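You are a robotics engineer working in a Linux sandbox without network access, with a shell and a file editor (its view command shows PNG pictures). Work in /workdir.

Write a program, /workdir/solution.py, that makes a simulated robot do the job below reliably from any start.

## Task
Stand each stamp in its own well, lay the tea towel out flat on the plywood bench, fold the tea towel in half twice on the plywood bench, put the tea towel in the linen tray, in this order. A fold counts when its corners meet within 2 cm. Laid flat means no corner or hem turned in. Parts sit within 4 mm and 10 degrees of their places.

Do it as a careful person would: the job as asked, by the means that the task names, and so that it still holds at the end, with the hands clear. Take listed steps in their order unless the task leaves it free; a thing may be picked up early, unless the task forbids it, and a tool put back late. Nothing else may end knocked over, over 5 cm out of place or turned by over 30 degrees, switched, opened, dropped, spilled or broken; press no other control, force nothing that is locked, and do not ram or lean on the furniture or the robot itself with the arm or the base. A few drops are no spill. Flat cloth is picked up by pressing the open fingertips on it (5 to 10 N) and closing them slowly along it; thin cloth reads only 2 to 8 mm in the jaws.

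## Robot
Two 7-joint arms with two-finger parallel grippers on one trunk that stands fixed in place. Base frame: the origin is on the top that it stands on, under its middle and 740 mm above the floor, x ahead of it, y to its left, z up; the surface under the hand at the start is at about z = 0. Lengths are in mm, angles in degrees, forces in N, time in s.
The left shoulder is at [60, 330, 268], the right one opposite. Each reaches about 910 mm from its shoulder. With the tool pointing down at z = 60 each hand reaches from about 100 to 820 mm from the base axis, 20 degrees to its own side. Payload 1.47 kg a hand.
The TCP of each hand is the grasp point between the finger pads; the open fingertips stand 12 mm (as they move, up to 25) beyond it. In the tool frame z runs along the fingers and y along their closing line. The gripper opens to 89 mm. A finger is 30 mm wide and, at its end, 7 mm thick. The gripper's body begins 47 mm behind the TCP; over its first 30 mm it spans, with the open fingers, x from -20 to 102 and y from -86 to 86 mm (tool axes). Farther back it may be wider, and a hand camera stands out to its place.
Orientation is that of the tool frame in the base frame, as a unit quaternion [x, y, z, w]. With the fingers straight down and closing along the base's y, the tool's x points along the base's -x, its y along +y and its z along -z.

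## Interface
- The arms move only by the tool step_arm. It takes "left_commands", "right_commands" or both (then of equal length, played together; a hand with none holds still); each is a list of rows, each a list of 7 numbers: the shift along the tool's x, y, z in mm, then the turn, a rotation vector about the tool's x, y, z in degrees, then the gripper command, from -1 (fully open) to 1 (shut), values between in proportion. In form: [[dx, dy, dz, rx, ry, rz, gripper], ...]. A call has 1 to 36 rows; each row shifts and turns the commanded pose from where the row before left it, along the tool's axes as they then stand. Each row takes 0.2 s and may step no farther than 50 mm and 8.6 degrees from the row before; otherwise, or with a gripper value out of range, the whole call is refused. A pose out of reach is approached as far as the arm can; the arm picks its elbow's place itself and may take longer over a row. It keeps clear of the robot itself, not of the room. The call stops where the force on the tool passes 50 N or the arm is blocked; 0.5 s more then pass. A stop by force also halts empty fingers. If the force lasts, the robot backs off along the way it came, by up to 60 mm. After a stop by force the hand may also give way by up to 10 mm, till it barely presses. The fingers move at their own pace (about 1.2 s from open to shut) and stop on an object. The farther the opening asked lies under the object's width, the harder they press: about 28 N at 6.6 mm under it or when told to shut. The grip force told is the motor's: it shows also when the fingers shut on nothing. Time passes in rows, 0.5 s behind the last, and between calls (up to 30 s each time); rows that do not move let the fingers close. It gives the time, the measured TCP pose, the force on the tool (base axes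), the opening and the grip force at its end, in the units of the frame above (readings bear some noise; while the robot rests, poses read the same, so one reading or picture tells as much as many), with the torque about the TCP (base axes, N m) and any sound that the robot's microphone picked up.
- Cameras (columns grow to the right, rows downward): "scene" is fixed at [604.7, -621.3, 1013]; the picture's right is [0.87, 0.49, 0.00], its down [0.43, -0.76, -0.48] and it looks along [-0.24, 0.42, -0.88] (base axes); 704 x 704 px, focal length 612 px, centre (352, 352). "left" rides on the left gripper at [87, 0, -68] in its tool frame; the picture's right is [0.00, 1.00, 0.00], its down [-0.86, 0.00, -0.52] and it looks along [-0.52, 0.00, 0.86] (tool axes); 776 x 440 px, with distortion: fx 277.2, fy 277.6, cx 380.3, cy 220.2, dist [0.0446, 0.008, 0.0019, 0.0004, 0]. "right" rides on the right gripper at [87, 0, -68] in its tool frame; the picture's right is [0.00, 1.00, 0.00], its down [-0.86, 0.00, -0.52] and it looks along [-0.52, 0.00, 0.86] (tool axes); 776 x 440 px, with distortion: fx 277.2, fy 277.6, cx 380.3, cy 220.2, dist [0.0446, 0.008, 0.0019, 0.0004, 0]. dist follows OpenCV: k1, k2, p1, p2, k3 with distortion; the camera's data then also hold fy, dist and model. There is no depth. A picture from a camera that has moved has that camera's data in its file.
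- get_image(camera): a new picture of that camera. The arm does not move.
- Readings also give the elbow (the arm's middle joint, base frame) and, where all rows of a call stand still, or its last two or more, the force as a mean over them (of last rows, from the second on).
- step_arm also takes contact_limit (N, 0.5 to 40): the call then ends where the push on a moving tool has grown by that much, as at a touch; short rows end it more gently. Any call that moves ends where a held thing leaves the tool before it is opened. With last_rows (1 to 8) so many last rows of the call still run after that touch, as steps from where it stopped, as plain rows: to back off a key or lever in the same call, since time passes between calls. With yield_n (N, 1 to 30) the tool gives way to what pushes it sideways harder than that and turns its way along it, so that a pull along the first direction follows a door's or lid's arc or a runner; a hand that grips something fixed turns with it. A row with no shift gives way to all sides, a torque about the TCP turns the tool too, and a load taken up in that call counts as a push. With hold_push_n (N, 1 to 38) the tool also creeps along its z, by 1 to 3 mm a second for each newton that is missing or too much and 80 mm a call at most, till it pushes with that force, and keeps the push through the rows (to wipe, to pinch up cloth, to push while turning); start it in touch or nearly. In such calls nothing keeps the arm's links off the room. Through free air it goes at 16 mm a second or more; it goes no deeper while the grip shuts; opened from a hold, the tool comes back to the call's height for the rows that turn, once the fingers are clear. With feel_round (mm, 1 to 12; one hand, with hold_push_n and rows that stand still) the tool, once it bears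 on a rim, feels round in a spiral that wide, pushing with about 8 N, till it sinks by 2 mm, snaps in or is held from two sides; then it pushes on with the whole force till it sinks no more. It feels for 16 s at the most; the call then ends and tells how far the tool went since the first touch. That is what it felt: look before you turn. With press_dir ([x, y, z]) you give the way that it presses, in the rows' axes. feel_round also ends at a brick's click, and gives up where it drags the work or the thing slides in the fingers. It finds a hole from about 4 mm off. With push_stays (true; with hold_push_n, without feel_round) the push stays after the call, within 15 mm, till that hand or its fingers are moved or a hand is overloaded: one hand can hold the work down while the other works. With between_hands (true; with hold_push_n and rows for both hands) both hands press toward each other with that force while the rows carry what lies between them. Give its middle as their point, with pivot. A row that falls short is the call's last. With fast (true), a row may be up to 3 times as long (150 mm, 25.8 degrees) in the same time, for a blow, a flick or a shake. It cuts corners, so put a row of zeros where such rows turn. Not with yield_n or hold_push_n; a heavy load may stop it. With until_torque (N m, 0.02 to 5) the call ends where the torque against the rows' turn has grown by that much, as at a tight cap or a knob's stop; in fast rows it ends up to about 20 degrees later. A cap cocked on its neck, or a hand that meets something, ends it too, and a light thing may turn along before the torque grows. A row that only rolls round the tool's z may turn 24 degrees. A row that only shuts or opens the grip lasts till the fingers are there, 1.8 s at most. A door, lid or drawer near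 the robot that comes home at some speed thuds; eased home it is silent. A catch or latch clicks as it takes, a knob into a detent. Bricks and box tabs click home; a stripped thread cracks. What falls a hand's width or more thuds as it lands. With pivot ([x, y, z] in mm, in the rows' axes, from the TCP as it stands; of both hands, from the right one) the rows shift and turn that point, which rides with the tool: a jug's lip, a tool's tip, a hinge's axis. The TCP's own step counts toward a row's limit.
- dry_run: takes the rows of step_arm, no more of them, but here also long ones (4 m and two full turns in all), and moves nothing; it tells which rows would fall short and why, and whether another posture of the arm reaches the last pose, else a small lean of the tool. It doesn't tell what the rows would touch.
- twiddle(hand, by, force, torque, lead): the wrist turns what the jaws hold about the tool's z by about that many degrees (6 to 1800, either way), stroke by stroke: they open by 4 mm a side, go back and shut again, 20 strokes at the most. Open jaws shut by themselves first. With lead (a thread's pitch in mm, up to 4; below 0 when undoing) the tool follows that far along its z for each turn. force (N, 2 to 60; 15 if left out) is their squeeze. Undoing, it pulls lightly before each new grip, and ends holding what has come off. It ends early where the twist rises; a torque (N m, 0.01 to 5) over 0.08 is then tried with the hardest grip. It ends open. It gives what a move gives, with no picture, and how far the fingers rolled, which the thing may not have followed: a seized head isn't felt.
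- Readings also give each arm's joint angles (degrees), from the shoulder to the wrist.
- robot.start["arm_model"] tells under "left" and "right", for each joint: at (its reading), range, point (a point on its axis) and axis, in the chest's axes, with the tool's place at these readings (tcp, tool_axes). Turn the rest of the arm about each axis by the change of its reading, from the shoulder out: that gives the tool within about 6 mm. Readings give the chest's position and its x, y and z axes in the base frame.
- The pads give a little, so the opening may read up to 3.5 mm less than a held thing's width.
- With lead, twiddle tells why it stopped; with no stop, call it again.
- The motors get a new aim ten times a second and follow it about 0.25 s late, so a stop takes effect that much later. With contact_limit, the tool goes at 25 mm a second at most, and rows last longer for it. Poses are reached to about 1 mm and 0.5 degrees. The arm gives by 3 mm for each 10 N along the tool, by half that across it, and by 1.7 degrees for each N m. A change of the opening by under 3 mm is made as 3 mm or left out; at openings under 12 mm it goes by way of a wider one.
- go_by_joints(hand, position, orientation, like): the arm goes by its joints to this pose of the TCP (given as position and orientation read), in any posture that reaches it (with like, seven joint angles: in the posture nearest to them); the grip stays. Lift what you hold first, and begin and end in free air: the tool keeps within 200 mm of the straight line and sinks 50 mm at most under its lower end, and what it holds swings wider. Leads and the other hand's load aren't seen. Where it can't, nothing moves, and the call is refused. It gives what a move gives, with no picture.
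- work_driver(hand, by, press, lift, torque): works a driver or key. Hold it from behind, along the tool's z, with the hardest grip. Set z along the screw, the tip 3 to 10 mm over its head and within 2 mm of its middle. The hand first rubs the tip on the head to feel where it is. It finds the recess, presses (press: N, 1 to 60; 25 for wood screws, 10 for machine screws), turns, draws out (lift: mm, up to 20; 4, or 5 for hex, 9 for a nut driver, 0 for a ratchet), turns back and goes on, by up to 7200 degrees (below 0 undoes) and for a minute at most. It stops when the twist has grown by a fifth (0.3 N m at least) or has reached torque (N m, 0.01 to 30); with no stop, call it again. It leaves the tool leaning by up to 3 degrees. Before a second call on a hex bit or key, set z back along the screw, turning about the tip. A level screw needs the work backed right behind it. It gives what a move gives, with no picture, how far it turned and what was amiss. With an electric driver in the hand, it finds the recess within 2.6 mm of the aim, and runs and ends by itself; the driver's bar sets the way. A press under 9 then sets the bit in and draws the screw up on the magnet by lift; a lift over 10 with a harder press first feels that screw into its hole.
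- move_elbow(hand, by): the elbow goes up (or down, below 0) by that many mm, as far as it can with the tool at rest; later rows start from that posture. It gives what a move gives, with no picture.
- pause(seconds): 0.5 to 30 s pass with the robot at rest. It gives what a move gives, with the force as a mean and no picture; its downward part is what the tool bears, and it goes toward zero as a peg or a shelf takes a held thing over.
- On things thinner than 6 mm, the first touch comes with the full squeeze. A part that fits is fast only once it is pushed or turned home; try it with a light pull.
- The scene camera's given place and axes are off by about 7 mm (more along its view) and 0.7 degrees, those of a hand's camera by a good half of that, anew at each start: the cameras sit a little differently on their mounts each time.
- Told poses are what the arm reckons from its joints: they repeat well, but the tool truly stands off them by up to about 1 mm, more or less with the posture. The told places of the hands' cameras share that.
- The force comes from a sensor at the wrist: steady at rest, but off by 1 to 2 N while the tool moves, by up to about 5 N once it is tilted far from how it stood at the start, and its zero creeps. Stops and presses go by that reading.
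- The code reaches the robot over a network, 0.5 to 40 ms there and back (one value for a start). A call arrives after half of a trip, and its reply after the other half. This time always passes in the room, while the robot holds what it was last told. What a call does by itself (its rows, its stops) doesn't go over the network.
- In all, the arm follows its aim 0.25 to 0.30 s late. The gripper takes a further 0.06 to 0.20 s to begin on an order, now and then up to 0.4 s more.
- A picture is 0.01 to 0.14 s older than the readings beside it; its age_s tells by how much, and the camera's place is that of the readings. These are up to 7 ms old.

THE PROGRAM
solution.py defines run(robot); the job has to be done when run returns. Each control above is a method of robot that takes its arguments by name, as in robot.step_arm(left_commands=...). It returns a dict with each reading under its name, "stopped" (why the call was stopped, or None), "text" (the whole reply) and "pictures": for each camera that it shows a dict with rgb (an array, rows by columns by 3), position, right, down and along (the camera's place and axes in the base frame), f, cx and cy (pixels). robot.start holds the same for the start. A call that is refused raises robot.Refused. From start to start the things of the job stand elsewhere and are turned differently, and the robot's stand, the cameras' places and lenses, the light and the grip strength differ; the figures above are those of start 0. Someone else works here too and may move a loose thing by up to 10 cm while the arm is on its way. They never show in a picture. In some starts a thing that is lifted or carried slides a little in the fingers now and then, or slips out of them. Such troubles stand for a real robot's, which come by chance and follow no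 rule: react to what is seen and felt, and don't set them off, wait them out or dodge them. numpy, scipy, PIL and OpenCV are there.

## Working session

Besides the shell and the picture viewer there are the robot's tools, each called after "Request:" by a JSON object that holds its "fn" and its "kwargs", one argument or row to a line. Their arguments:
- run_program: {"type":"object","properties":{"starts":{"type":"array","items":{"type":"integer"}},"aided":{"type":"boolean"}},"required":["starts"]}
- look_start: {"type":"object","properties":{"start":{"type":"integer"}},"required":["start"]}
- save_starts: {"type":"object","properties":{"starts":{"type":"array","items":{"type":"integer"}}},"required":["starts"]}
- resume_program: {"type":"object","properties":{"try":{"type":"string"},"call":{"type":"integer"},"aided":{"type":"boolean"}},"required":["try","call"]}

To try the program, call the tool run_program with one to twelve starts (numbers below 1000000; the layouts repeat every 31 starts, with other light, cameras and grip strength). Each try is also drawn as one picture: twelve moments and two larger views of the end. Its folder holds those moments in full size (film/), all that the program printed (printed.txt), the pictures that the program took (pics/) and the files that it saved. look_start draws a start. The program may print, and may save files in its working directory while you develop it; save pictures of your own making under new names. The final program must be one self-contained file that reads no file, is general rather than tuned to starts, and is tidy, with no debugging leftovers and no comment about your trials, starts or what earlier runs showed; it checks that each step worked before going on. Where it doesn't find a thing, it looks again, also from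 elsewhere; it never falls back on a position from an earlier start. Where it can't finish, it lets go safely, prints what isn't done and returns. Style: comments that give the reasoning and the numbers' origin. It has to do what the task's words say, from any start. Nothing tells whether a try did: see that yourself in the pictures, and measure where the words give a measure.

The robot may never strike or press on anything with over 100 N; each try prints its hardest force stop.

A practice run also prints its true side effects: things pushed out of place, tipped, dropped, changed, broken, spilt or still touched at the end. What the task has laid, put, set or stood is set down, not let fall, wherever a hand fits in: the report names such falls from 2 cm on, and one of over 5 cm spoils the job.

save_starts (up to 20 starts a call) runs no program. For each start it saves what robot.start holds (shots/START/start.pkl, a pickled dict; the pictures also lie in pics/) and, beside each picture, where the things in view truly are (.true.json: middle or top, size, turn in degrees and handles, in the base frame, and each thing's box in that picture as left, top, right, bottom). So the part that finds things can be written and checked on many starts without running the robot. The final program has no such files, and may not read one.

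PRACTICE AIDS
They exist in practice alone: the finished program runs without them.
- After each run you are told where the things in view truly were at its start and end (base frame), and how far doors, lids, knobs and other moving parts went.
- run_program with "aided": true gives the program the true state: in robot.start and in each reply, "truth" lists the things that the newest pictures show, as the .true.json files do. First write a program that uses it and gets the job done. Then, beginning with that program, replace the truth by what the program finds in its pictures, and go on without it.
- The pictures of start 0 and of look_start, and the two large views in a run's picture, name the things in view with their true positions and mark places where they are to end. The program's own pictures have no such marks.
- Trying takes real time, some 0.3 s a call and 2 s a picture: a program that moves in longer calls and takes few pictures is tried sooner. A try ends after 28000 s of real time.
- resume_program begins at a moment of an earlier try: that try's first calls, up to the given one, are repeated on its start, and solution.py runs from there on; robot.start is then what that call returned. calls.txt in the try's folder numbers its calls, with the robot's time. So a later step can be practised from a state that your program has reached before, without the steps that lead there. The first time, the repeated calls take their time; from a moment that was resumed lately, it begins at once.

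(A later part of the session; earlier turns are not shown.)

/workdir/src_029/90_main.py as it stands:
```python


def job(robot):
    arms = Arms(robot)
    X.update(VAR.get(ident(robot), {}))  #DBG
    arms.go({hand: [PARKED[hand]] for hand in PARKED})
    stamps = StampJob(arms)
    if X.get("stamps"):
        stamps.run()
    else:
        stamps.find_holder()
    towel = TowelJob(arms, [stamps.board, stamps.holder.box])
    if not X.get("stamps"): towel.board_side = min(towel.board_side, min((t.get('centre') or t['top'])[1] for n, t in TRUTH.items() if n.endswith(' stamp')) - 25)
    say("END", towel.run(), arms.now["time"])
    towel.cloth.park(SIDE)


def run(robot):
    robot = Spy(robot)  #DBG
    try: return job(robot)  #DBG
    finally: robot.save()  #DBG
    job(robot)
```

```bash
cd /workdir && cat src/70_towel.py
```

```text
# ---------------------------------------------------------------- seeing the towel

# The towel's own axes: u along its long hems, v along its short ones, from its middle. Both faces
# bear 7 by 5 shapes, and their colour steps on by one in a row and by three in a column.
TOWEL = np.array([438.0, 308.0])
CELLS = np.array([(column, row) for column in range(7) for row in range(5)])
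SPOTS = (CELLS - [3, 2]) * 57.0
INKS = (CELLS @ [1, 3]) % 8
PRINT = np.column_stack([SPOTS, INKS])  # rows of a place and a colour, like these, are called marks
LAYER = 1.8                             # the cloth's thickness
INK_HUES = [(352, 15), (200, 240), (72, 149), (35, 72), (15, 35), (240, 298), (298, 352), (149, 200)]
INK_AREAS = np.array([450.0, 410, 290, 495, 435, 430, 320, 410])
FOLD_LOOP = 3.0                         # what the bend of a fold takes from each layer's length
FLAT = 15.0  # what a margin may fall short by: hems wave by 7 mm, and one that is turned in takes 20 or more
BENCH_MAP = Grid([30, -520], [760, 420], 1.5)


def disc(diameter):
    """A round kernel of that many mm on the bench's map."""
    return cv2.getStructuringElement(cv2.MORPH_ELLIPSE, (int(diameter / BENCH_MAP.step) | 1,) * 2)


def find_shapes(image):
    """The print's shapes on the bench's map: rows of x, y, colour and the share of the shape that shows."""
    hue, saturation, value = cv2.split(cv2.cvtColor(image / 255, cv2.COLOR_RGB2HSV))
    saturation *= value > 0.2
    hue -= 3 * ramp(value, 0.96, 1.0) * (hue > 25) * (hue < 72)  # glare turns orange toward yellow
    ground = cv2.morphologyEx(saturation, cv2.MORPH_OPEN, disc(34))
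    ink = saturation - ground
    # Half of a shape's strength marks its true border, however blurred the picture is.
    inked = (ink > 0.5 * cv2.dilate(ink, np.ones((7, 7)))) & (ink > 0.1) & (ground < 0.33)
    found = []
    for k, (low, high) in enumerate(INK_HUES):
        mask = cv2.morphologyEx(np.uint8(inked & ((hue - low) % 360 < (high - low) % 360)),
                                cv2.MORPH_OPEN, np.ones((3, 3)))
        count, labels, boxes, middles = cv2.connectedComponentsWithStats(mask)
        for i in range(1, count):
            column, row, width, height, area = boxes[i]
            share = area * BENCH_MAP.step ** 2 / INK_AREAS[k]
            patch = np.s_[row:row + height, column:column + width]
            strength = saturation[patch][labels[patch] == i].max()
            if 0.2 < share < 1.9 and max(width, height) < 36 and strength > (0.48 if k in (YELLOW, ORANGE) else 0.22):
                found.append((*BENCH_MAP.low + BENCH_MAP.step * middles[i, ::-1], k, share))
    return np.array(found).reshape(-1, 4)


def whole_shapes(view, layers):
    """The shapes that show fully, on top of that many layers of cloth."""
    shapes = find_shapes(BENCH_MAP.draw(view, view.rgb, layers * LAYER))
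    return shapes[np.abs(shapes[:, 3] - 1.1) < 0.45]


def label_shapes(shapes):
    """Which shape lies in each cell of the print (-1: none), however the towel is crumpled.
    Cloth doesn't stretch, which rules readings out, and where it lies smooth, neighbours keep
    their spacing, which speaks for one. A beam search takes the shapes one by one."""
    shape, cell = np.nonzero(shapes[:, 2, None] == INKS)
    places, shares = shapes[shape, :2], np.minimum(shapes[shape, 3] + 0.2, 1)
    apart = np.linalg.norm(places[:, None] - places, axis=-1)
    along = np.linalg.norm(SPOTS[cell][:, None] - SPOTS[cell], axis=-1)
    smooth = np.exp(-((apart - along) / 9) ** 2)
    gain = np.outer(shares, shares) * ((along < 60) * (0.3 + 0.7 * smooth) + (along // 20 == 3) * 0.5 * smooth)
    gain -= np.maximum(apart - 1.06 * along - 10, 0) / 8
    gain[along == 0] = -99
    gaps = np.linalg.norm(shapes[:, None, :2] - shapes[:, :2], axis=-1)
    order = [int(((gaps < 90) @ np.minimum(shapes[:, 3], 1)).argmax())]
    while len(order) < len(shapes):
        gap = gaps[order].min(0) / np.minimum(shapes[:, 3], 0.8)
        gap[order] = np.inf
        order.append(int(gap.argmin()))
    scores, chosen = np.zeros(1), np.zeros((1, len(shape)))
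    for i in order:
        options = np.flatnonzero(shape == i)
        scores = np.column_stack([scores[:, None] + chosen @ gain[:, options] - 0.15, scores])
        beam, option = np.unravel_index(np.argsort(-scores, axis=None)[:1500], scores.shape)
        scores, chosen = scores[beam, option], chosen[beam]
        taken = option < len(options)
        chosen[taken, options[option[taken]]] = 1
    labels = np.full(len(CELLS), -1)
    labels[cell[chosen[0] > 0]] = shape[chosen[0] > 0]
    return labels


class Sheet:
    """Where a smooth part of the towel lies; `face` is -1 where its other side is up."""

    def __init__(self, middle, yaw, face):
        self.middle, self.yaw, self.face = np.array(middle, float), yaw, face

    def point(self, own):
        return self.middle + turned(np.multiply(own, [1, self.face]), self.yaw)

    def own(self, points):
        return turned(points - self.middle, -self.yaw) * [1, self.face]


def sheet_through(own, places, face, weights=None):
    """The sheet that best brings points in the towel's own axes to these places."""
    weights = np.ones(len(own)) if weights is None else weights
    a, b = np.multiply(own, [1, face]) @ [1, 1j], np.asarray(places) @ [1, 1j]
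    a0, b0 = np.average(a, weights=weights), np.average(b, weights=weights)
    yaw = np.degrees(np.angle((weights * (b - b0) * np.conj(a - a0)).sum()))
    return Sheet([b0.real, b0.imag] - turned([a0.real, a0.imag], yaw), yaw, face)


def pairs_of(sheet, marks, shapes, reach):
    """The marks that have a shape of their colour within reach of where the sheet has them:
    their own places, and those of the shapes."""
    gaps = np.linalg.norm(sheet.point(marks[:, :2])[:, None] - shapes[:, :2], axis=-1)
    gaps[marks[:, 2, None] != shapes[:, 2]] = np.inf
    mark, shape = np.nonzero(gaps <= gaps.min(1, keepdims=True, initial=reach))
    return marks[mark, :2], shapes[shape, :2]


class Fit:
    """Marks on a picture's shapes, from a guess that may be 50 mm off: no colour comes twice within 160 mm."""

    def __init__(self, guess, marks, shapes):
        self.sheet = Sheet(guess.middle, guess.yaw, guess.face)
        self.own, self.places = pairs_of(guess, marks, shapes, 50)
        if len(self.own):
            self.sheet.middle += np.median(self.places - guess.point(self.own), 0)
        for reach in (20, 14):
            self.own, self.places = pairs_of(self.sheet, marks, shapes, reach)
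            if len(self.own) > 1:
                self.sheet = sheet_through(self.own, self.places, guess.face)
        self.count = len(self.own)

    def points(self, own):
        """Cloth gives, so each point goes mainly by the shapes next to it."""
        return np.array([sheet_through(self.own, self.places, self.sheet.face,
                                       np.exp(-np.linalg.norm(self.own - point, axis=1) / 50)).point(point)
                         for point in own])


def search(marks, shapes, faces=(1, -1)):
    """The best fit of the marks anywhere, tried from every two neighbours; None under four shapes."""
    shapes = shapes[shapes[:, 3] > 0.6]
    shape, mark = np.nonzero(shapes[:, 2, None] == marks[:, 2])
    places, own = shapes[shape, :2], marks[mark, :2]
    apart, along = (np.linalg.norm(p[:, None] - p, axis=-1) for p in (places, own))
    sheets = [sheet_through(own[two], places[two], face) for face in faces
              for two in np.argwhere(np.triu((np.abs(apart - along) < 7) & (along > 45) & (along < 90)))]
    best = max(sheets, key=lambda sheet: sum(len(pairs_of(sheet, marks, shapes, reach)[0]) for reach in (8, 16)),
               default=None)
    fit = best and Fit(best, marks, shapes)
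    return fit if fit and fit.count > 3 else None


def overshoot(sheet, end, shapes, onward):
    """By how much the two corners of an end (corners, marks) will lie beyond their places on a sheet,
    going by a row of its shapes; None if that doesn't show."""
    corners, marks = end
    own, places = pairs_of(sheet, marks, shapes, 40)
    overshoot.more = len(own), I(np.median(places - sheet.point(own), 0) @ np.array([onward, turned(onward, 90)]).T) if len(own) else 0  #DBG
    if len(own) < 2:
        return None
    line = corners[0] - corners[1]
    share = (own - corners[1]) @ line / (line @ line)
    rows = np.vstack([np.column_stack([share, 1 - share]), [0.03, -0.03]])  # the last row steadies a short line
    return np.linalg.lstsq(rows, [*(places - sheet.point(own)) @ onward, 0], rcond=None)[0]


class Pattern:
    """The marks and corners of this very towel, measured as it lies flat: woven cloth is never quite true,
    and its corners lie up to 10 mm off a rectangle's. Here x points to the far hem and y to the left."""

    def __init__(self, seen, far, near):
        sheet = Sheet((far + near).mean(0) / 2, bearing((far - near).sum(0)), 1)
        self.marks = np.column_stack([sheet.own(seen.places), INKS])
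        self.far, self.near = sheet.own(far), sheet.own(near)  # the left corner comes first
        self.sides, self.fold = (self.far + self.near) / 2, np.zeros(2)

    def part(self, columns, rows):
        """The marks from one column to another and from one row to another, counted from the middle."""
        steps = np.round(self.marks[:, :2] / (SPOTS[1, 1] - SPOTS[0, 1]))
        low, high = np.transpose([columns, rows])
        return self.marks[((steps >= low) & (steps <= high)).all(1)]

    def measure_fold(self, seen, fit):
        """Where the first fold runs, at the left and at the right. The outline is read between the rows of
        shapes, which would notch it."""
        inward = -heading(fit.sheet.yaw)
        self.fold = np.clip([40 - np.mean([seen.reach(point, inward, 8.0) for point in fit.points([[40, side * 85], [40, side * 141]])])
                             for side in (1, -1)], -12, 12)

    def folded_end(self, side, lower=False):
        """The left (0) or right (1) end of the once folded towel, on its upper or its lower layer: the point
        midway between its two corners, which may differ, and the end of the fold."""
        half = (self.far - self.near)[side, 0] / 2 - FOLD_LOOP
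        fold = self.fold[side]
        return np.array([[fold - half if lower else fold + half, (self.near if lower else self.far)[side, 1]],
                         [fold, self.sides[side, 1]]])


class Sighting:
    """What one picture shows of the towel, outside some boxes that hold other things."""

    def __init__(self, view, boxes, layers=1):
        self.image = BENCH_MAP.draw(view, view.rgb, layers * LAYER)
        self.hidden = ~view.shows(at_height(BENCH_MAP.xy, 0.0))
        shapes = find_shapes(self.image)
        self.shapes = shapes[np.min([box_distance(shapes[:, :2], box) for box in boxes], 0) > 5]
        labels = label_shapes(self.shapes) if len(self.shapes) else np.full(len(CELLS), -1)
        self.known = labels >= 0
        if self.known.sum() < 4:
            raise Trouble("the tea towel isn't in sight")
        self.places = self.shapes[labels, :2]
        self.shares = self.shapes[labels, 3] * self.known
        faint = np.flatnonzero(self.shares < 0.6)
        for cell in faint if len(faint) < 3 else []:  # glare can take a shape that its neighbours vouch for
            sheet = self.patch(*CELLS[cell])
            if sheet:
                self.places[cell], self.shares[cell] = sheet.point(SPOTS[cell]), 1.0
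        # The colour cast varies, so tints are measured from the cloth's own in this very picture.
        tint = self.image / (self.image.sum(-1, keepdims=True) + 1)
        tint -= np.median(BENCH_MAP.read(tint, self.places[self.known, None] + ring(8, 24, 24)), (0, 1))
        self.tinge, self.warmth = np.linalg.norm(tint, axis=-1), tint @ [1, 0, -1]

    def trace(self, front, boxes):
        """The towel's outline: the pale patch round the print, short of the bench's front edge."""
        light = self.image.max(-1)
        other = self.hidden | (BENCH_MAP.xy[..., 0] > front - 4) | (light < 0.45 * np.median(light[~self.hidden]))
        for box in boxes:
            other |= box_distance(BENCH_MAP.xy, box) < 2
        cells = (self.places[self.known] - BENCH_MAP.low) / BENCH_MAP.step
        blank = np.ones(light.shape, np.uint8)
        blank[tuple(np.int32(cells).T)] = 0
        away = cv2.distanceTransform(blank, cv2.DIST_L2, 5) * BENCH_MAP.step  # from the nearest shape
        # Sheen makes the wood pale in places, so each part of the hem is held against the wood next to it.
        bare = np.float32((away > 70) & ~other)
        wood, weight = (cv2.GaussianBlur(np.float32(part), (0, 0), 16) for part in (self.tinge * bare, bare))
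        woodiness = self.tinge / np.maximum((wood + 0.002 * np.median(self.tinge[bare > 0])) / (weight + 0.002), 0.012)
        other |= (woodiness > 0.65) | (away > 100)
        sure = cv2.morphologyEx(np.uint8((woodiness < 0.25) & (away < 70) & ~other), cv2.MORPH_OPEN, disc(7))
        # Between the sure parts, the sharpest edge decides.
        pale = np.uint8(cv2.watershed(np.uint8(self.image), np.int32(sure + 2 * other)) == 1)
        border = max(cv2.findContours(pale, cv2.RETR_EXTERNAL, cv2.CHAIN_APPROX_SIMPLE)[0],
                     key=lambda line: sum(cv2.pointPolygonTest(line, cell[::-1].copy(), False) > 0 for cell in cells))
        cloth = cv2.drawContours(np.zeros(pale.shape, np.float32), [border], 0, 1.0, cv2.FILLED)
        self.cloth = (cloth + cv2.dilate(cloth, np.ones((3, 3)))) / 2  # the watershed's line is half cloth
        points = BENCH_MAP.low + BENCH_MAP.step * border[:, 0, ::-1]
        middle, _, yaw = cv2.minAreaRect(np.float32(points))
        yaw = nearest(yaw, 0, 90)
        self.box = np.array(middle), yaw, np.ptp(turned(points, -yaw), axis=0)
        self.overhangs = points[:, 0].max() > front - 8
        self.whole = not (self.hidden & (cv2.dilate(cloth, disc(12)) > 0)).any()
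        return self

    def front_edge(self, beyond):
        """The x at which the wood's warm tint drops most, all along the bench."""
        warmth = self.warmth[:, ~self.hidden[BENCH_MAP.xy[:, 0, 0] > beyond].any(0)]
        drop = np.percentile(cv2.blur(warmth[:-6] - warmth[6:], (1, 5)), 60, axis=1)
        ahead = BENCH_MAP.xy[3:-3, 0, 0]
        return float(ahead[(drop * (ahead > beyond)).argmax()])

    def reach(self, point, direction, half=10.0):
        """How far the cloth goes on from a point, on a strip to both sides of a ray."""
        steps = np.arange(-24.5, 70)
        strip = point + steps[:, None, None] * direction + np.linspace(-half, half, 7)[:, None] * turned(direction, 90)
        return float(np.percentile(BENCH_MAP.read(self.cloth, strip).sum(0), 65)) - 25

    def corner(self, guess, u, v):
        """The outline's corner near a guess; u and v point outward along its two hems."""
        inner = guess - 20 * (u + v)
        for way in (u, v, u, v):
            inner = inner + way * (self.reach(inner, way) - 20)
        corner = inner + 20 * (u + v)
        for way, other in ((u, v), (v, u)) * 2:  # hems are wavy, so each is followed into the corner
            near, far = (self.reach(corner - 20 * way - off * other, way, 5.0) - 20 for off in (10, 25))
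            corner = corner + way * (near + np.clip(near - far, -8, 8) * 10 / 15)
        return corner

    def hem(self, column):
        """The two corners beyond a border column, the left one first; None unless both lie flat."""
        if max(self.lack(column, row) for row in (0, 4)) > FLAT:
            return None
        corners = []
        for row in (0, 4):
            sheet, signs = self.patch(column, row), np.sign(SPOTS[5 * column + row])
            u, v = (sheet.point(signs * axis) - sheet.middle for axis in np.eye(2))
            corners.append(self.corner(sheet.point(signs * TOWEL / 2), u, v))
        return np.array(sorted(corners, key=lambda corner: -corner[1]))

    def patch(self, column, row):
        """The sheet through the shapes round a cell, if they lie smooth; else None."""
        cells = (np.abs(CELLS - [column, row]).max(1) <= 1) & (self.shares > 0.6)
        if cells.sum() < 3 or np.ptp(CELLS[cells], axis=0).min() == 0:
            return None
        own, places = SPOTS[cells], self.places[cells]
        error, sheet = min(((np.linalg.norm(sheet.point(own) - places, axis=1).max(), sheet) for sheet in
                            (sheet_through(own, places, face) for face in (1, -1))), key=lambda pair: pair[0])
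        return sheet if error < 9 else None

    def lack(self, column, row):
        """By how much the margin outside a shape at the border falls short of its full width."""
        sheet, cell = self.patch(column, row), 5 * column + row
        if sheet is None or self.shares[cell] < 0.6:
            return np.inf
        margin = (TOWEL / 2 - np.abs(SPOTS[cell])) * np.sign(SPOTS[cell]) * [column in (0, 6), row in (0, 4)]
        ways = [way for way in (margin, margin * [1, 0], margin * [0, 1]) if way.any()]
        return max(np.linalg.norm(way) - self.reach(self.places[cell], unit(sheet.point(way) - sheet.middle),
                                                    2.0 if way.all() else 10.0) for way in ways)

    def flatness(self):
        """The worst fault of a towel that should lie flat, in mm: of a margin, or of the print's spacing."""
        if self.shares.min() < 0.6:
            return np.inf
        places = self.places.reshape(7, 5, 2)
        steps = np.concatenate([np.linalg.norm(np.diff(places, axis=axis), axis=-1).ravel() for axis in (0, 1)])
        return max(SPOTS[1, 1] - SPOTS[0, 1] - steps.min(),
                   *[self.lack(*cell) for cell in CELLS if cell[0] in (0, 6) or cell[1] in (0, 4)])


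TRAY_SIZE, TRAY_RIM, TRAY_FLOOR = (285.0, 215.0), 25.0, 4.0


def spot_tray(view, around, span):
    """The tray's box within `span` mm of a place, and how clearly it shows: white within its rim,
    wood outside."""
    grid = Grid(np.subtract(around, span + 198), np.add(around, span + 199), 3.0)
    red, _, blue = cv2.split(grid.draw(view, view.rgb, TRAY_RIM))
    warmth, lit = (red - blue) / (red + blue + 1), np.maximum(red, blue) > 75
    pale, wood = np.percentile(warmth[lit], [15, 85])  # whatever the colour cast, wood is the warmer
    white = np.float32((1 - 2 * ramp((warmth - pale) / (wood - pale), 0.35, 0.7)) * lit)
    cells = np.stack(np.mgrid[-66:67, -66:67], -1) * grid.step

    def likeness(yaw):
        outside = box_distance(cells, ([0, 0], yaw, TRAY_SIZE))
        pattern = np.float32(np.clip(-outside / 3, -1, 1) * np.where(np.abs(outside) < 15, 1, 0.1 * (outside < 0)))
        score = cv2.matchTemplate(white, pattern, cv2.TM_CCORR) / np.abs(pattern).sum()
        row, column = np.unravel_index(score.argmax(), score.shape)
        return float(score.max()), tuple(grid.xy[row + 66, column + 66]), yaw

    best = max(likeness(yaw) for yaw in range(-90, 90, 5))
    score, middle, yaw = max(likeness(best[2] + turn) for turn in range(-3, 4))
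    return (np.array(middle), yaw, TRAY_SIZE), score
```

```bash
cd /workdir && cat src/75_cloth.py src/90_main.py
```

```text
# ---------------------------------------------------------------- the hands on cloth

SIDE = {LEFT: 1, RIGHT: -1}
JAWS_OUT = 24.0  # from the bench's edge to the middle of the jaws that take a corner: half a finger and 9 mm
PARKED = {LEFT: pose([400, 220, 300], -240, WIDE), RIGHT: pose([380, -430, 380], -200, WIDE)}


def pair_at(middle, deg, span):
    return middle + np.outer([0.5, -0.5], span * heading(deg))


def corner_pose(hand, place, z, lean, roll=0.0, tilt=0.0, turn=0.0):
    """A shut hand that leans in from its own side, to hold a corner by its two faces. At roll 0 one finger
    lies above the other; at roll 90 the cloth hangs straight down from them. The tilt swings the hand's
    top ahead, and the turn is about the vertical."""
    yaw = -180 - SIDE[hand] * roll
    axes = (spin([0, 0, turn]) @ spin([0, tilt, 0]) @ spin([-SIDE[hand] * lean, 0, 0])
            @ tool_axes(pose([0, 0, 0], yaw, 0)))
    return pose_of(at_height(place, z) - TIP * axes[:, 2], axes, yaw + turn, 0.0)


def opened(p, opening):
    """A leaning pose at another opening, with the lower fingertip still where it was."""
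    axes = tool_axes(p)
    shift = [0, np.sign(axes[2, 1]) * (opening - p[6]) / 2, finger_length(p[6]) - finger_length(opening)]
    return changed(p + [*axes @ shift, 0, 0, 0, 0], opening=opening)


def share_out(pair, end):
    """Which hand takes which of two points, with which yaw, so that they can go on to lie side by side
    round `end`. The cameras face away from each other, unless there is room for one between the hands."""
    span, options = np.linalg.norm(pair[0] - pair[1]), []
    for left, right in (pair, pair[::-1]):
        points, bar = {LEFT: left, RIGHT: right}, bearing(left - right)
        turn = nearest(90 - bar, 0)
        for inward in (None, LEFT, RIGHT) if span > 215 else (None,):
            cost, yaws = abs(turn) / 60 + max(abs(turn) - 125, 0) + 0.2 * bool(inward), {}
            for hand, point in points.items():
                first, last = easy_yaw(hand, point), easy_yaw(hand, end + [0, SIDE[hand] * span / 2])
                yaws[hand] = nearest(bar + 180 * ((hand == LEFT) != (hand == inward)), (first + last - turn) / 2)
                wrist = max(abs(yaws[hand] - first), abs(yaws[hand] + turn - last))
                lean = tip_pose(hand, at_height(point, 0.0), yaws[hand], 0, level=True)[4]
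                cost += max(wrist - 155, 0) + wrist / 200 + abs(lean) / 8
            options.append((cost, points, yaws))
    return min(options, key=lambda option: option[0])[1:]


class Cloth:
    """Three ways to move cloth: slide it under open fingertips, pinch up a ridge of it, or take two corners
    by their faces. Only the last leaves the hems as they are, and it needs them to stick out over an edge."""

    def __init__(self, arms):
        self.arms, self.yaws, self.bar, self.by_corners = arms, {}, 0.0, False

    def tips(self):
        return np.array([self.arms.tip(hand)[:2] for hand in SIDE])

    def span(self):
        return np.linalg.norm(np.subtract(*self.tips()))

    @staticmethod
    def way_up(hand, start):
        """Poses that lead off the cloth, then up and away from the robot, where the elbows have room."""
        x, y, z = changed(start, back=-TIP)[:3]
        return [changed(start, up=30 * (z < 30))] + [
            tip_pose(hand, np.array([max(x, ahead), y, max(z, height)]), start[3], start[6])
            for ahead, height in ((200, 90), (360, 190))]

    def park(self, hands):
        """Out of the way; one after the other where one stands ahead of the other. A long way to the left would
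        take the elbow to the wall, so that is gone by the joints."""
        hands = [hand for hand in hands if np.abs(self.arms.pose(hand) - PARKED[hand])[:6].max() > 10]
        ways = {hand: self.way_up(hand, self.arms.pose(hand)) + [PARKED[hand]] for hand in hands}
        long = [hand for hand in hands if self.arms.wound(hand)
                or hand == LEFT and ((PARKED[hand] - ways[hand][0])[[1, 3]] * [1 / 6, -1]).max() > 65]
        if len(hands) > 1 and not long and np.subtract(*self.tips())[1] > 180:
            return self.arms.go(ways)
        for hand in sorted(hands, key=lambda one: -ways[one][0][0] - 60 * (one in long)):
            if hand in long:
                self.arms.go({hand: [changed(ways[hand][0], z=max(ways[hand][0][2], 180))] if self.arms.wound(hand)
                             else ways[hand][:-1]})
                self.arms.unwind(hand, PARKED[hand])
                ways[hand] = [PARKED[hand]]
            self.arms.go({hand: ways[hand]})

    def hover(self, grips):
        """Bring the hands to 30 mm above these poses, the one nearer to the robot first."""
        self.park([hand for hand in SIDE if hand not in grips or len(grips) > 1])
        for hand in sorted(grips, key=lambda one: grips[one][0]):
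            self.arms.go({hand: self.way_up(hand, grips[hand])[::-1]})
            self.arms.raise_elbow(hand)

    def has_moved(self, hand, marks, layers):
        """Whether most shapes in a hovering hand's view are no longer where they were last seen."""
        shapes = whole_shapes(self.arms.look(hand), layers)
        stayed, near = (len(pairs_of(Sheet([0, 0], 0, 1), marks, shapes, reach)[0]) for reach in (16, 80))
        tw("hover", marks=marks, layers=layers, mount=self.arms.mount[hand]); note("EXP hover", stayed, near, len(shapes))  #DBG
        return stayed < near / 2 and near > 2

    def press(self, grips, force):
        self.arms.move({hand: [changed(grip, up=2)] for hand, grip in grips.items()}, 6.0, contact_limit=force - 1)
        self.arms.step({hand: [self.arms.pose(hand)] * 4 for hand in grips}, hold_push_n=force)

    def check_hold(self, hands):
        note("EXP hold", [self.arms.width(hand) for hand in hands])  #DBG
        if min(self.arms.width(hand) for hand in hands) < 1.0:  # one layer reads 1.5 mm at the least
            raise Trouble("the fingers didn't get hold of the tea towel")

    # ---- sliding

    def slide(self, points, yaw, opening, layers, legs, marks):
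        """Press on the cloth and slide it, by legs of a shift, a turn about the points' middle and a pull apart.
        Cloth holds to the pads better than to the wood, so 5 N do. Without a yaw each hand takes its easiest."""
        middle = np.mean(list(points.values()), 0)

        def poses(motion):
            return {hand: tip_pose(
                hand, at_height(middle + motion[:2] + turned(point - middle + motion[3] / 2 * unit(point - middle), motion[2]),
                                layers * LAYER + finger_length(opening) - TIP - 2),
                easy_yaw(hand, point) if yaw is None else yaw + motion[2], opening, level=True) for hand, point in points.items()}

        done = np.zeros(4)
        grips = poses(done)
        self.hover(grips)
        if self.has_moved(next(iter(points)), marks, layers):
            raise Trouble("the tea towel is no longer where it was")
        self.press(grips, 5)
        deeper = {hand: self.arms.pose(hand)[2] - grips[hand][2] for hand in points}
        for leg in np.array(legs, float):
            rows = int(np.clip(max(np.linalg.norm(leg[:2]) / 6, abs(leg[2]) / 5, leg[3] / 2), 2, 32))
            stations = [poses(done + leg * min(row / rows, 1)) for row in range(1, rows + 3)]
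            ended = self.arms.step({hand: [changed(station[hand], up=deeper[hand]) for station in stations]
                                    for hand in points}, hold_push_n=5)
            if ended:
                raise Trouble(ended)
            done += leg
            for hand in points:
                deeper[hand] = self.arms.pose(hand)[2] - stations[-1][hand][2]
                if leg[2]:
                    self.arms.raise_elbow(hand)
        self.arms.move({hand: [changed(self.arms.pose(hand), up=32)] for hand in points}, 10.0)

    # ---- by ridges

    def take_ridges(self, points, yaws):
        """Gather 45 mm of cloth into a ridge, pressing with 7 N; that works anywhere on the towel."""
        grips = {hand: tip_pose(hand, at_height(points[hand], 0.0), yaws[hand], 45, level=True) for hand in points}
        self.hover(grips)
        self.press(grips, 7)
        self.yaws, self.bar = dict(yaws), bearing(np.subtract(*self.tips()))
        self.arms.grip({hand: 0.0 for hand in points}, hold_push_n=7)
        self.check_hold(points)

    def lead(self, stations, step=20.0, **options):
        """Lead two ridges through stations of both places and a height. The hands turn with the line between them."""
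        paths = {hand: [] for hand in SIDE}
        for places, z in stations:
            turn = nearest(bearing(places[0] - places[1]) - self.bar, 0)
            self.bar += turn
            for hand, place in zip(SIDE, places):
                self.yaws[hand] += turn
                paths[hand].append(tip_pose(hand, at_height(place, z), self.yaws[hand], 0.0))
        if options:
            self.arms.move(paths, step, **options)
        else:
            self.arms.go(paths, step)

    def drop_ridges(self):
        self.arms.step({hand: [changed(self.arms.pose(hand), opening=opening) for opening in (10, 20, 30, 30, 30)]
                        for hand in self.yaws})
        self.arms.move({hand: [changed(self.arms.pose(hand), up=30)] for hand in self.yaws}, 10.0)
        self.yaws = {}

    # ---- by corners

    def reach_out(self, corners):
        """Hands above and outside two corners. From there the cameras look back at the towel."""
        self.arms.go({hand: [changed(self.arms.pose(hand), z=max(self.arms.pose(hand)[2], 130)),
                             tip_pose(hand, at_height(corner + [-50, 70 * SIDE[hand]], 130.0), -180, 75, [0, 25 * SIDE[hand]])]
                      for hand, corner in zip(SIDE, corners)}, 30.0)

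    def take_corners(self, front, sides, bite):
        """The open jaws go down beside two corners that stick out over the bench's edge, then in round them.
        The lower finger, from 46 mm down, scoops up a corner that droops; the upper one shuts on it."""
        def through(x, *stations):
            return {hand: [opened(corner_pose(hand, [x, y + SIDE[hand] * out], z, 55), opening)
                           for out, z, opening in stations] for hand, y in zip(SIDE, sides)}

        for x in front + JAWS_OUT + np.array([0, 5]):
            self.arms.go(through(x, (20, 45, 75)), 30.0)
            if not self.arms.move(through(x, (20, -46, 75)), 12.0, contact_limit=6):
                break
            say("EXP met", x, self.arms.now["stopped"], self.tips(), self.arms.tip(LEFT)[2])  #DBG
        else:
            raise Trouble("a hand met the bench on its way to a corner")
        self.arms.go(through(x, (-bite, -46, 75)), 8.0)
        self.arms.move(through(x, (-bite, -12, 45), (-bite, -2, 22), (-bite, 0, 12), (-bite, 0, 0)), 4.0)
        self.arms.grip({hand: 0.0 for hand in SIDE})
        self.by_corners = True
        snap(self.arms, "held", "scene"); jaws(self.arms)  #DBG
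        self.check_hold(SIDE)

    def carry(self, stations, step, **options):
        """Carry two corners through stations of both places, then the height and angles of corner_pose."""
        rows = np.array([[*np.ravel(places), *rest, 0, 0, 0][:9] for places, *rest in stations], float)
        rows = np.vstack([rows[:1]] + [np.linspace(a, b, int(np.abs(b - a)[5:].sum() / 20) + 2)[1:]
                                       for a, b in zip(rows, rows[1:])])
        for hand in SIDE:
            self.arms.raise_elbow(hand)
        ended = self.arms.move({hand: [corner_pose(hand, row[2 * i:2 * i + 2], *row[4:]) for row in rows]
                                for i, hand in enumerate(SIDE)}, step, **options)
        if ended and not options:
            raise Trouble(ended)
        self.check_hold(SIDE)

    def drop_corners(self, opening):
        """Lift the upper fingers, and draw the hands off along their own length, so that nothing is dragged."""
        self.arms.step({hand: [opened(changed(self.arms.pose(hand), opening=3), opening)] * 4 for hand in SIDE})
        self.by_corners = False
        self.arms.move({hand: [changed(self.arms.pose(hand), back=44)] for hand in SIDE}, 6.0)
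        for hand in SIDE:
            self.arms.raise_elbow(hand)
        self.arms.move({hand: [changed(self.arms.pose(hand), up=70)] for hand in SIDE}, 20.0)

    # ---- after a mishap

    def give_up_hold(self, place):
        """Lower what is still held onto the bench round a place, open, and rise. A towel that hangs by one
        corner is 100 mm longer, so it first goes higher, to clear the front edge."""
        hands = list(SIDE) if self.by_corners else list(self.yaws)
        tips = np.array([self.arms.tip(hand) for hand in hands])
        if place is not None and any(self.arms.width(hand) > 1 for hand in hands) and tips[:, 2].max() > 55:
            top, ends = tips[:, 2].max(), tips[:, :2] - tips[:, :2].mean(0) + place
            top = min(top + 100, 530) if top > 250 else top
            for places, z in ((tips[:, :2], top), (ends + [130, 0], top), (ends + [60, 0], top / 2), (ends, 35)):
                self.arms.move({hand: [corner_pose(hand, point, z, 50, 80, -25 * ramp(z, 250, 450)) if self.by_corners
                                       else tip_pose(hand, at_height(point, z), self.arms.pose(hand)[3], 0.0)]
                                for hand, point in zip(hands, places)}, 20.0)
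        if hands:
            self.arms.grip({hand: 40.0 for hand in hands})
        self.yaws, self.by_corners = {}, False
        low = [hand for hand in SIDE if self.arms.tip(hand)[2] < 100]
        if low:
            self.arms.move({hand: [changed(self.arms.pose(hand), back=44),
                                   changed(self.arms.pose(hand), back=44, up=70)] for hand in low}, 15.0)


# ---------------------------------------------------------------- the whole job

def job(robot):
    arms, left_over = Arms(robot), []
    X.update(VAR.get(ident(robot), {}))  #DBG
    cloth, stamps = Cloth(arms), StampJob(arms)
    try:
        arms.go({hand: [PARKED[hand]] for hand in PARKED})
        if X.get("nostamps"): stamps.find_holder(); stamps.run = list  #DBG
        left_over += ["the %s stamp isn't in its well" % name for name in stamps.run()]
        fault = TowelJob(cloth, [stamps.board, stamps.holder.box]).run()
        left_over += [fault] if fault else []
    except Trouble as trouble:
        left_over.append("%s, and the steps after that" % trouble)
        cloth.give_up_hold(None)
    try:
        cloth.park(SIDE)
    except Trouble as trouble:
        left_over.append("the hands aren't parked: %s" % trouble)
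    print("Not done: " + "; ".join(left_over) if left_over else "Done.")
    note("END", left_over, arms.now["time"])  #DBG


def run(robot):
    robot = Spy(robot)  #DBG
    try: return job(robot)  #DBG
    except TimeoutError: return say("TIMEOUT")  #DBG
    finally: robot.save()  #DBG
    job(robot)
```

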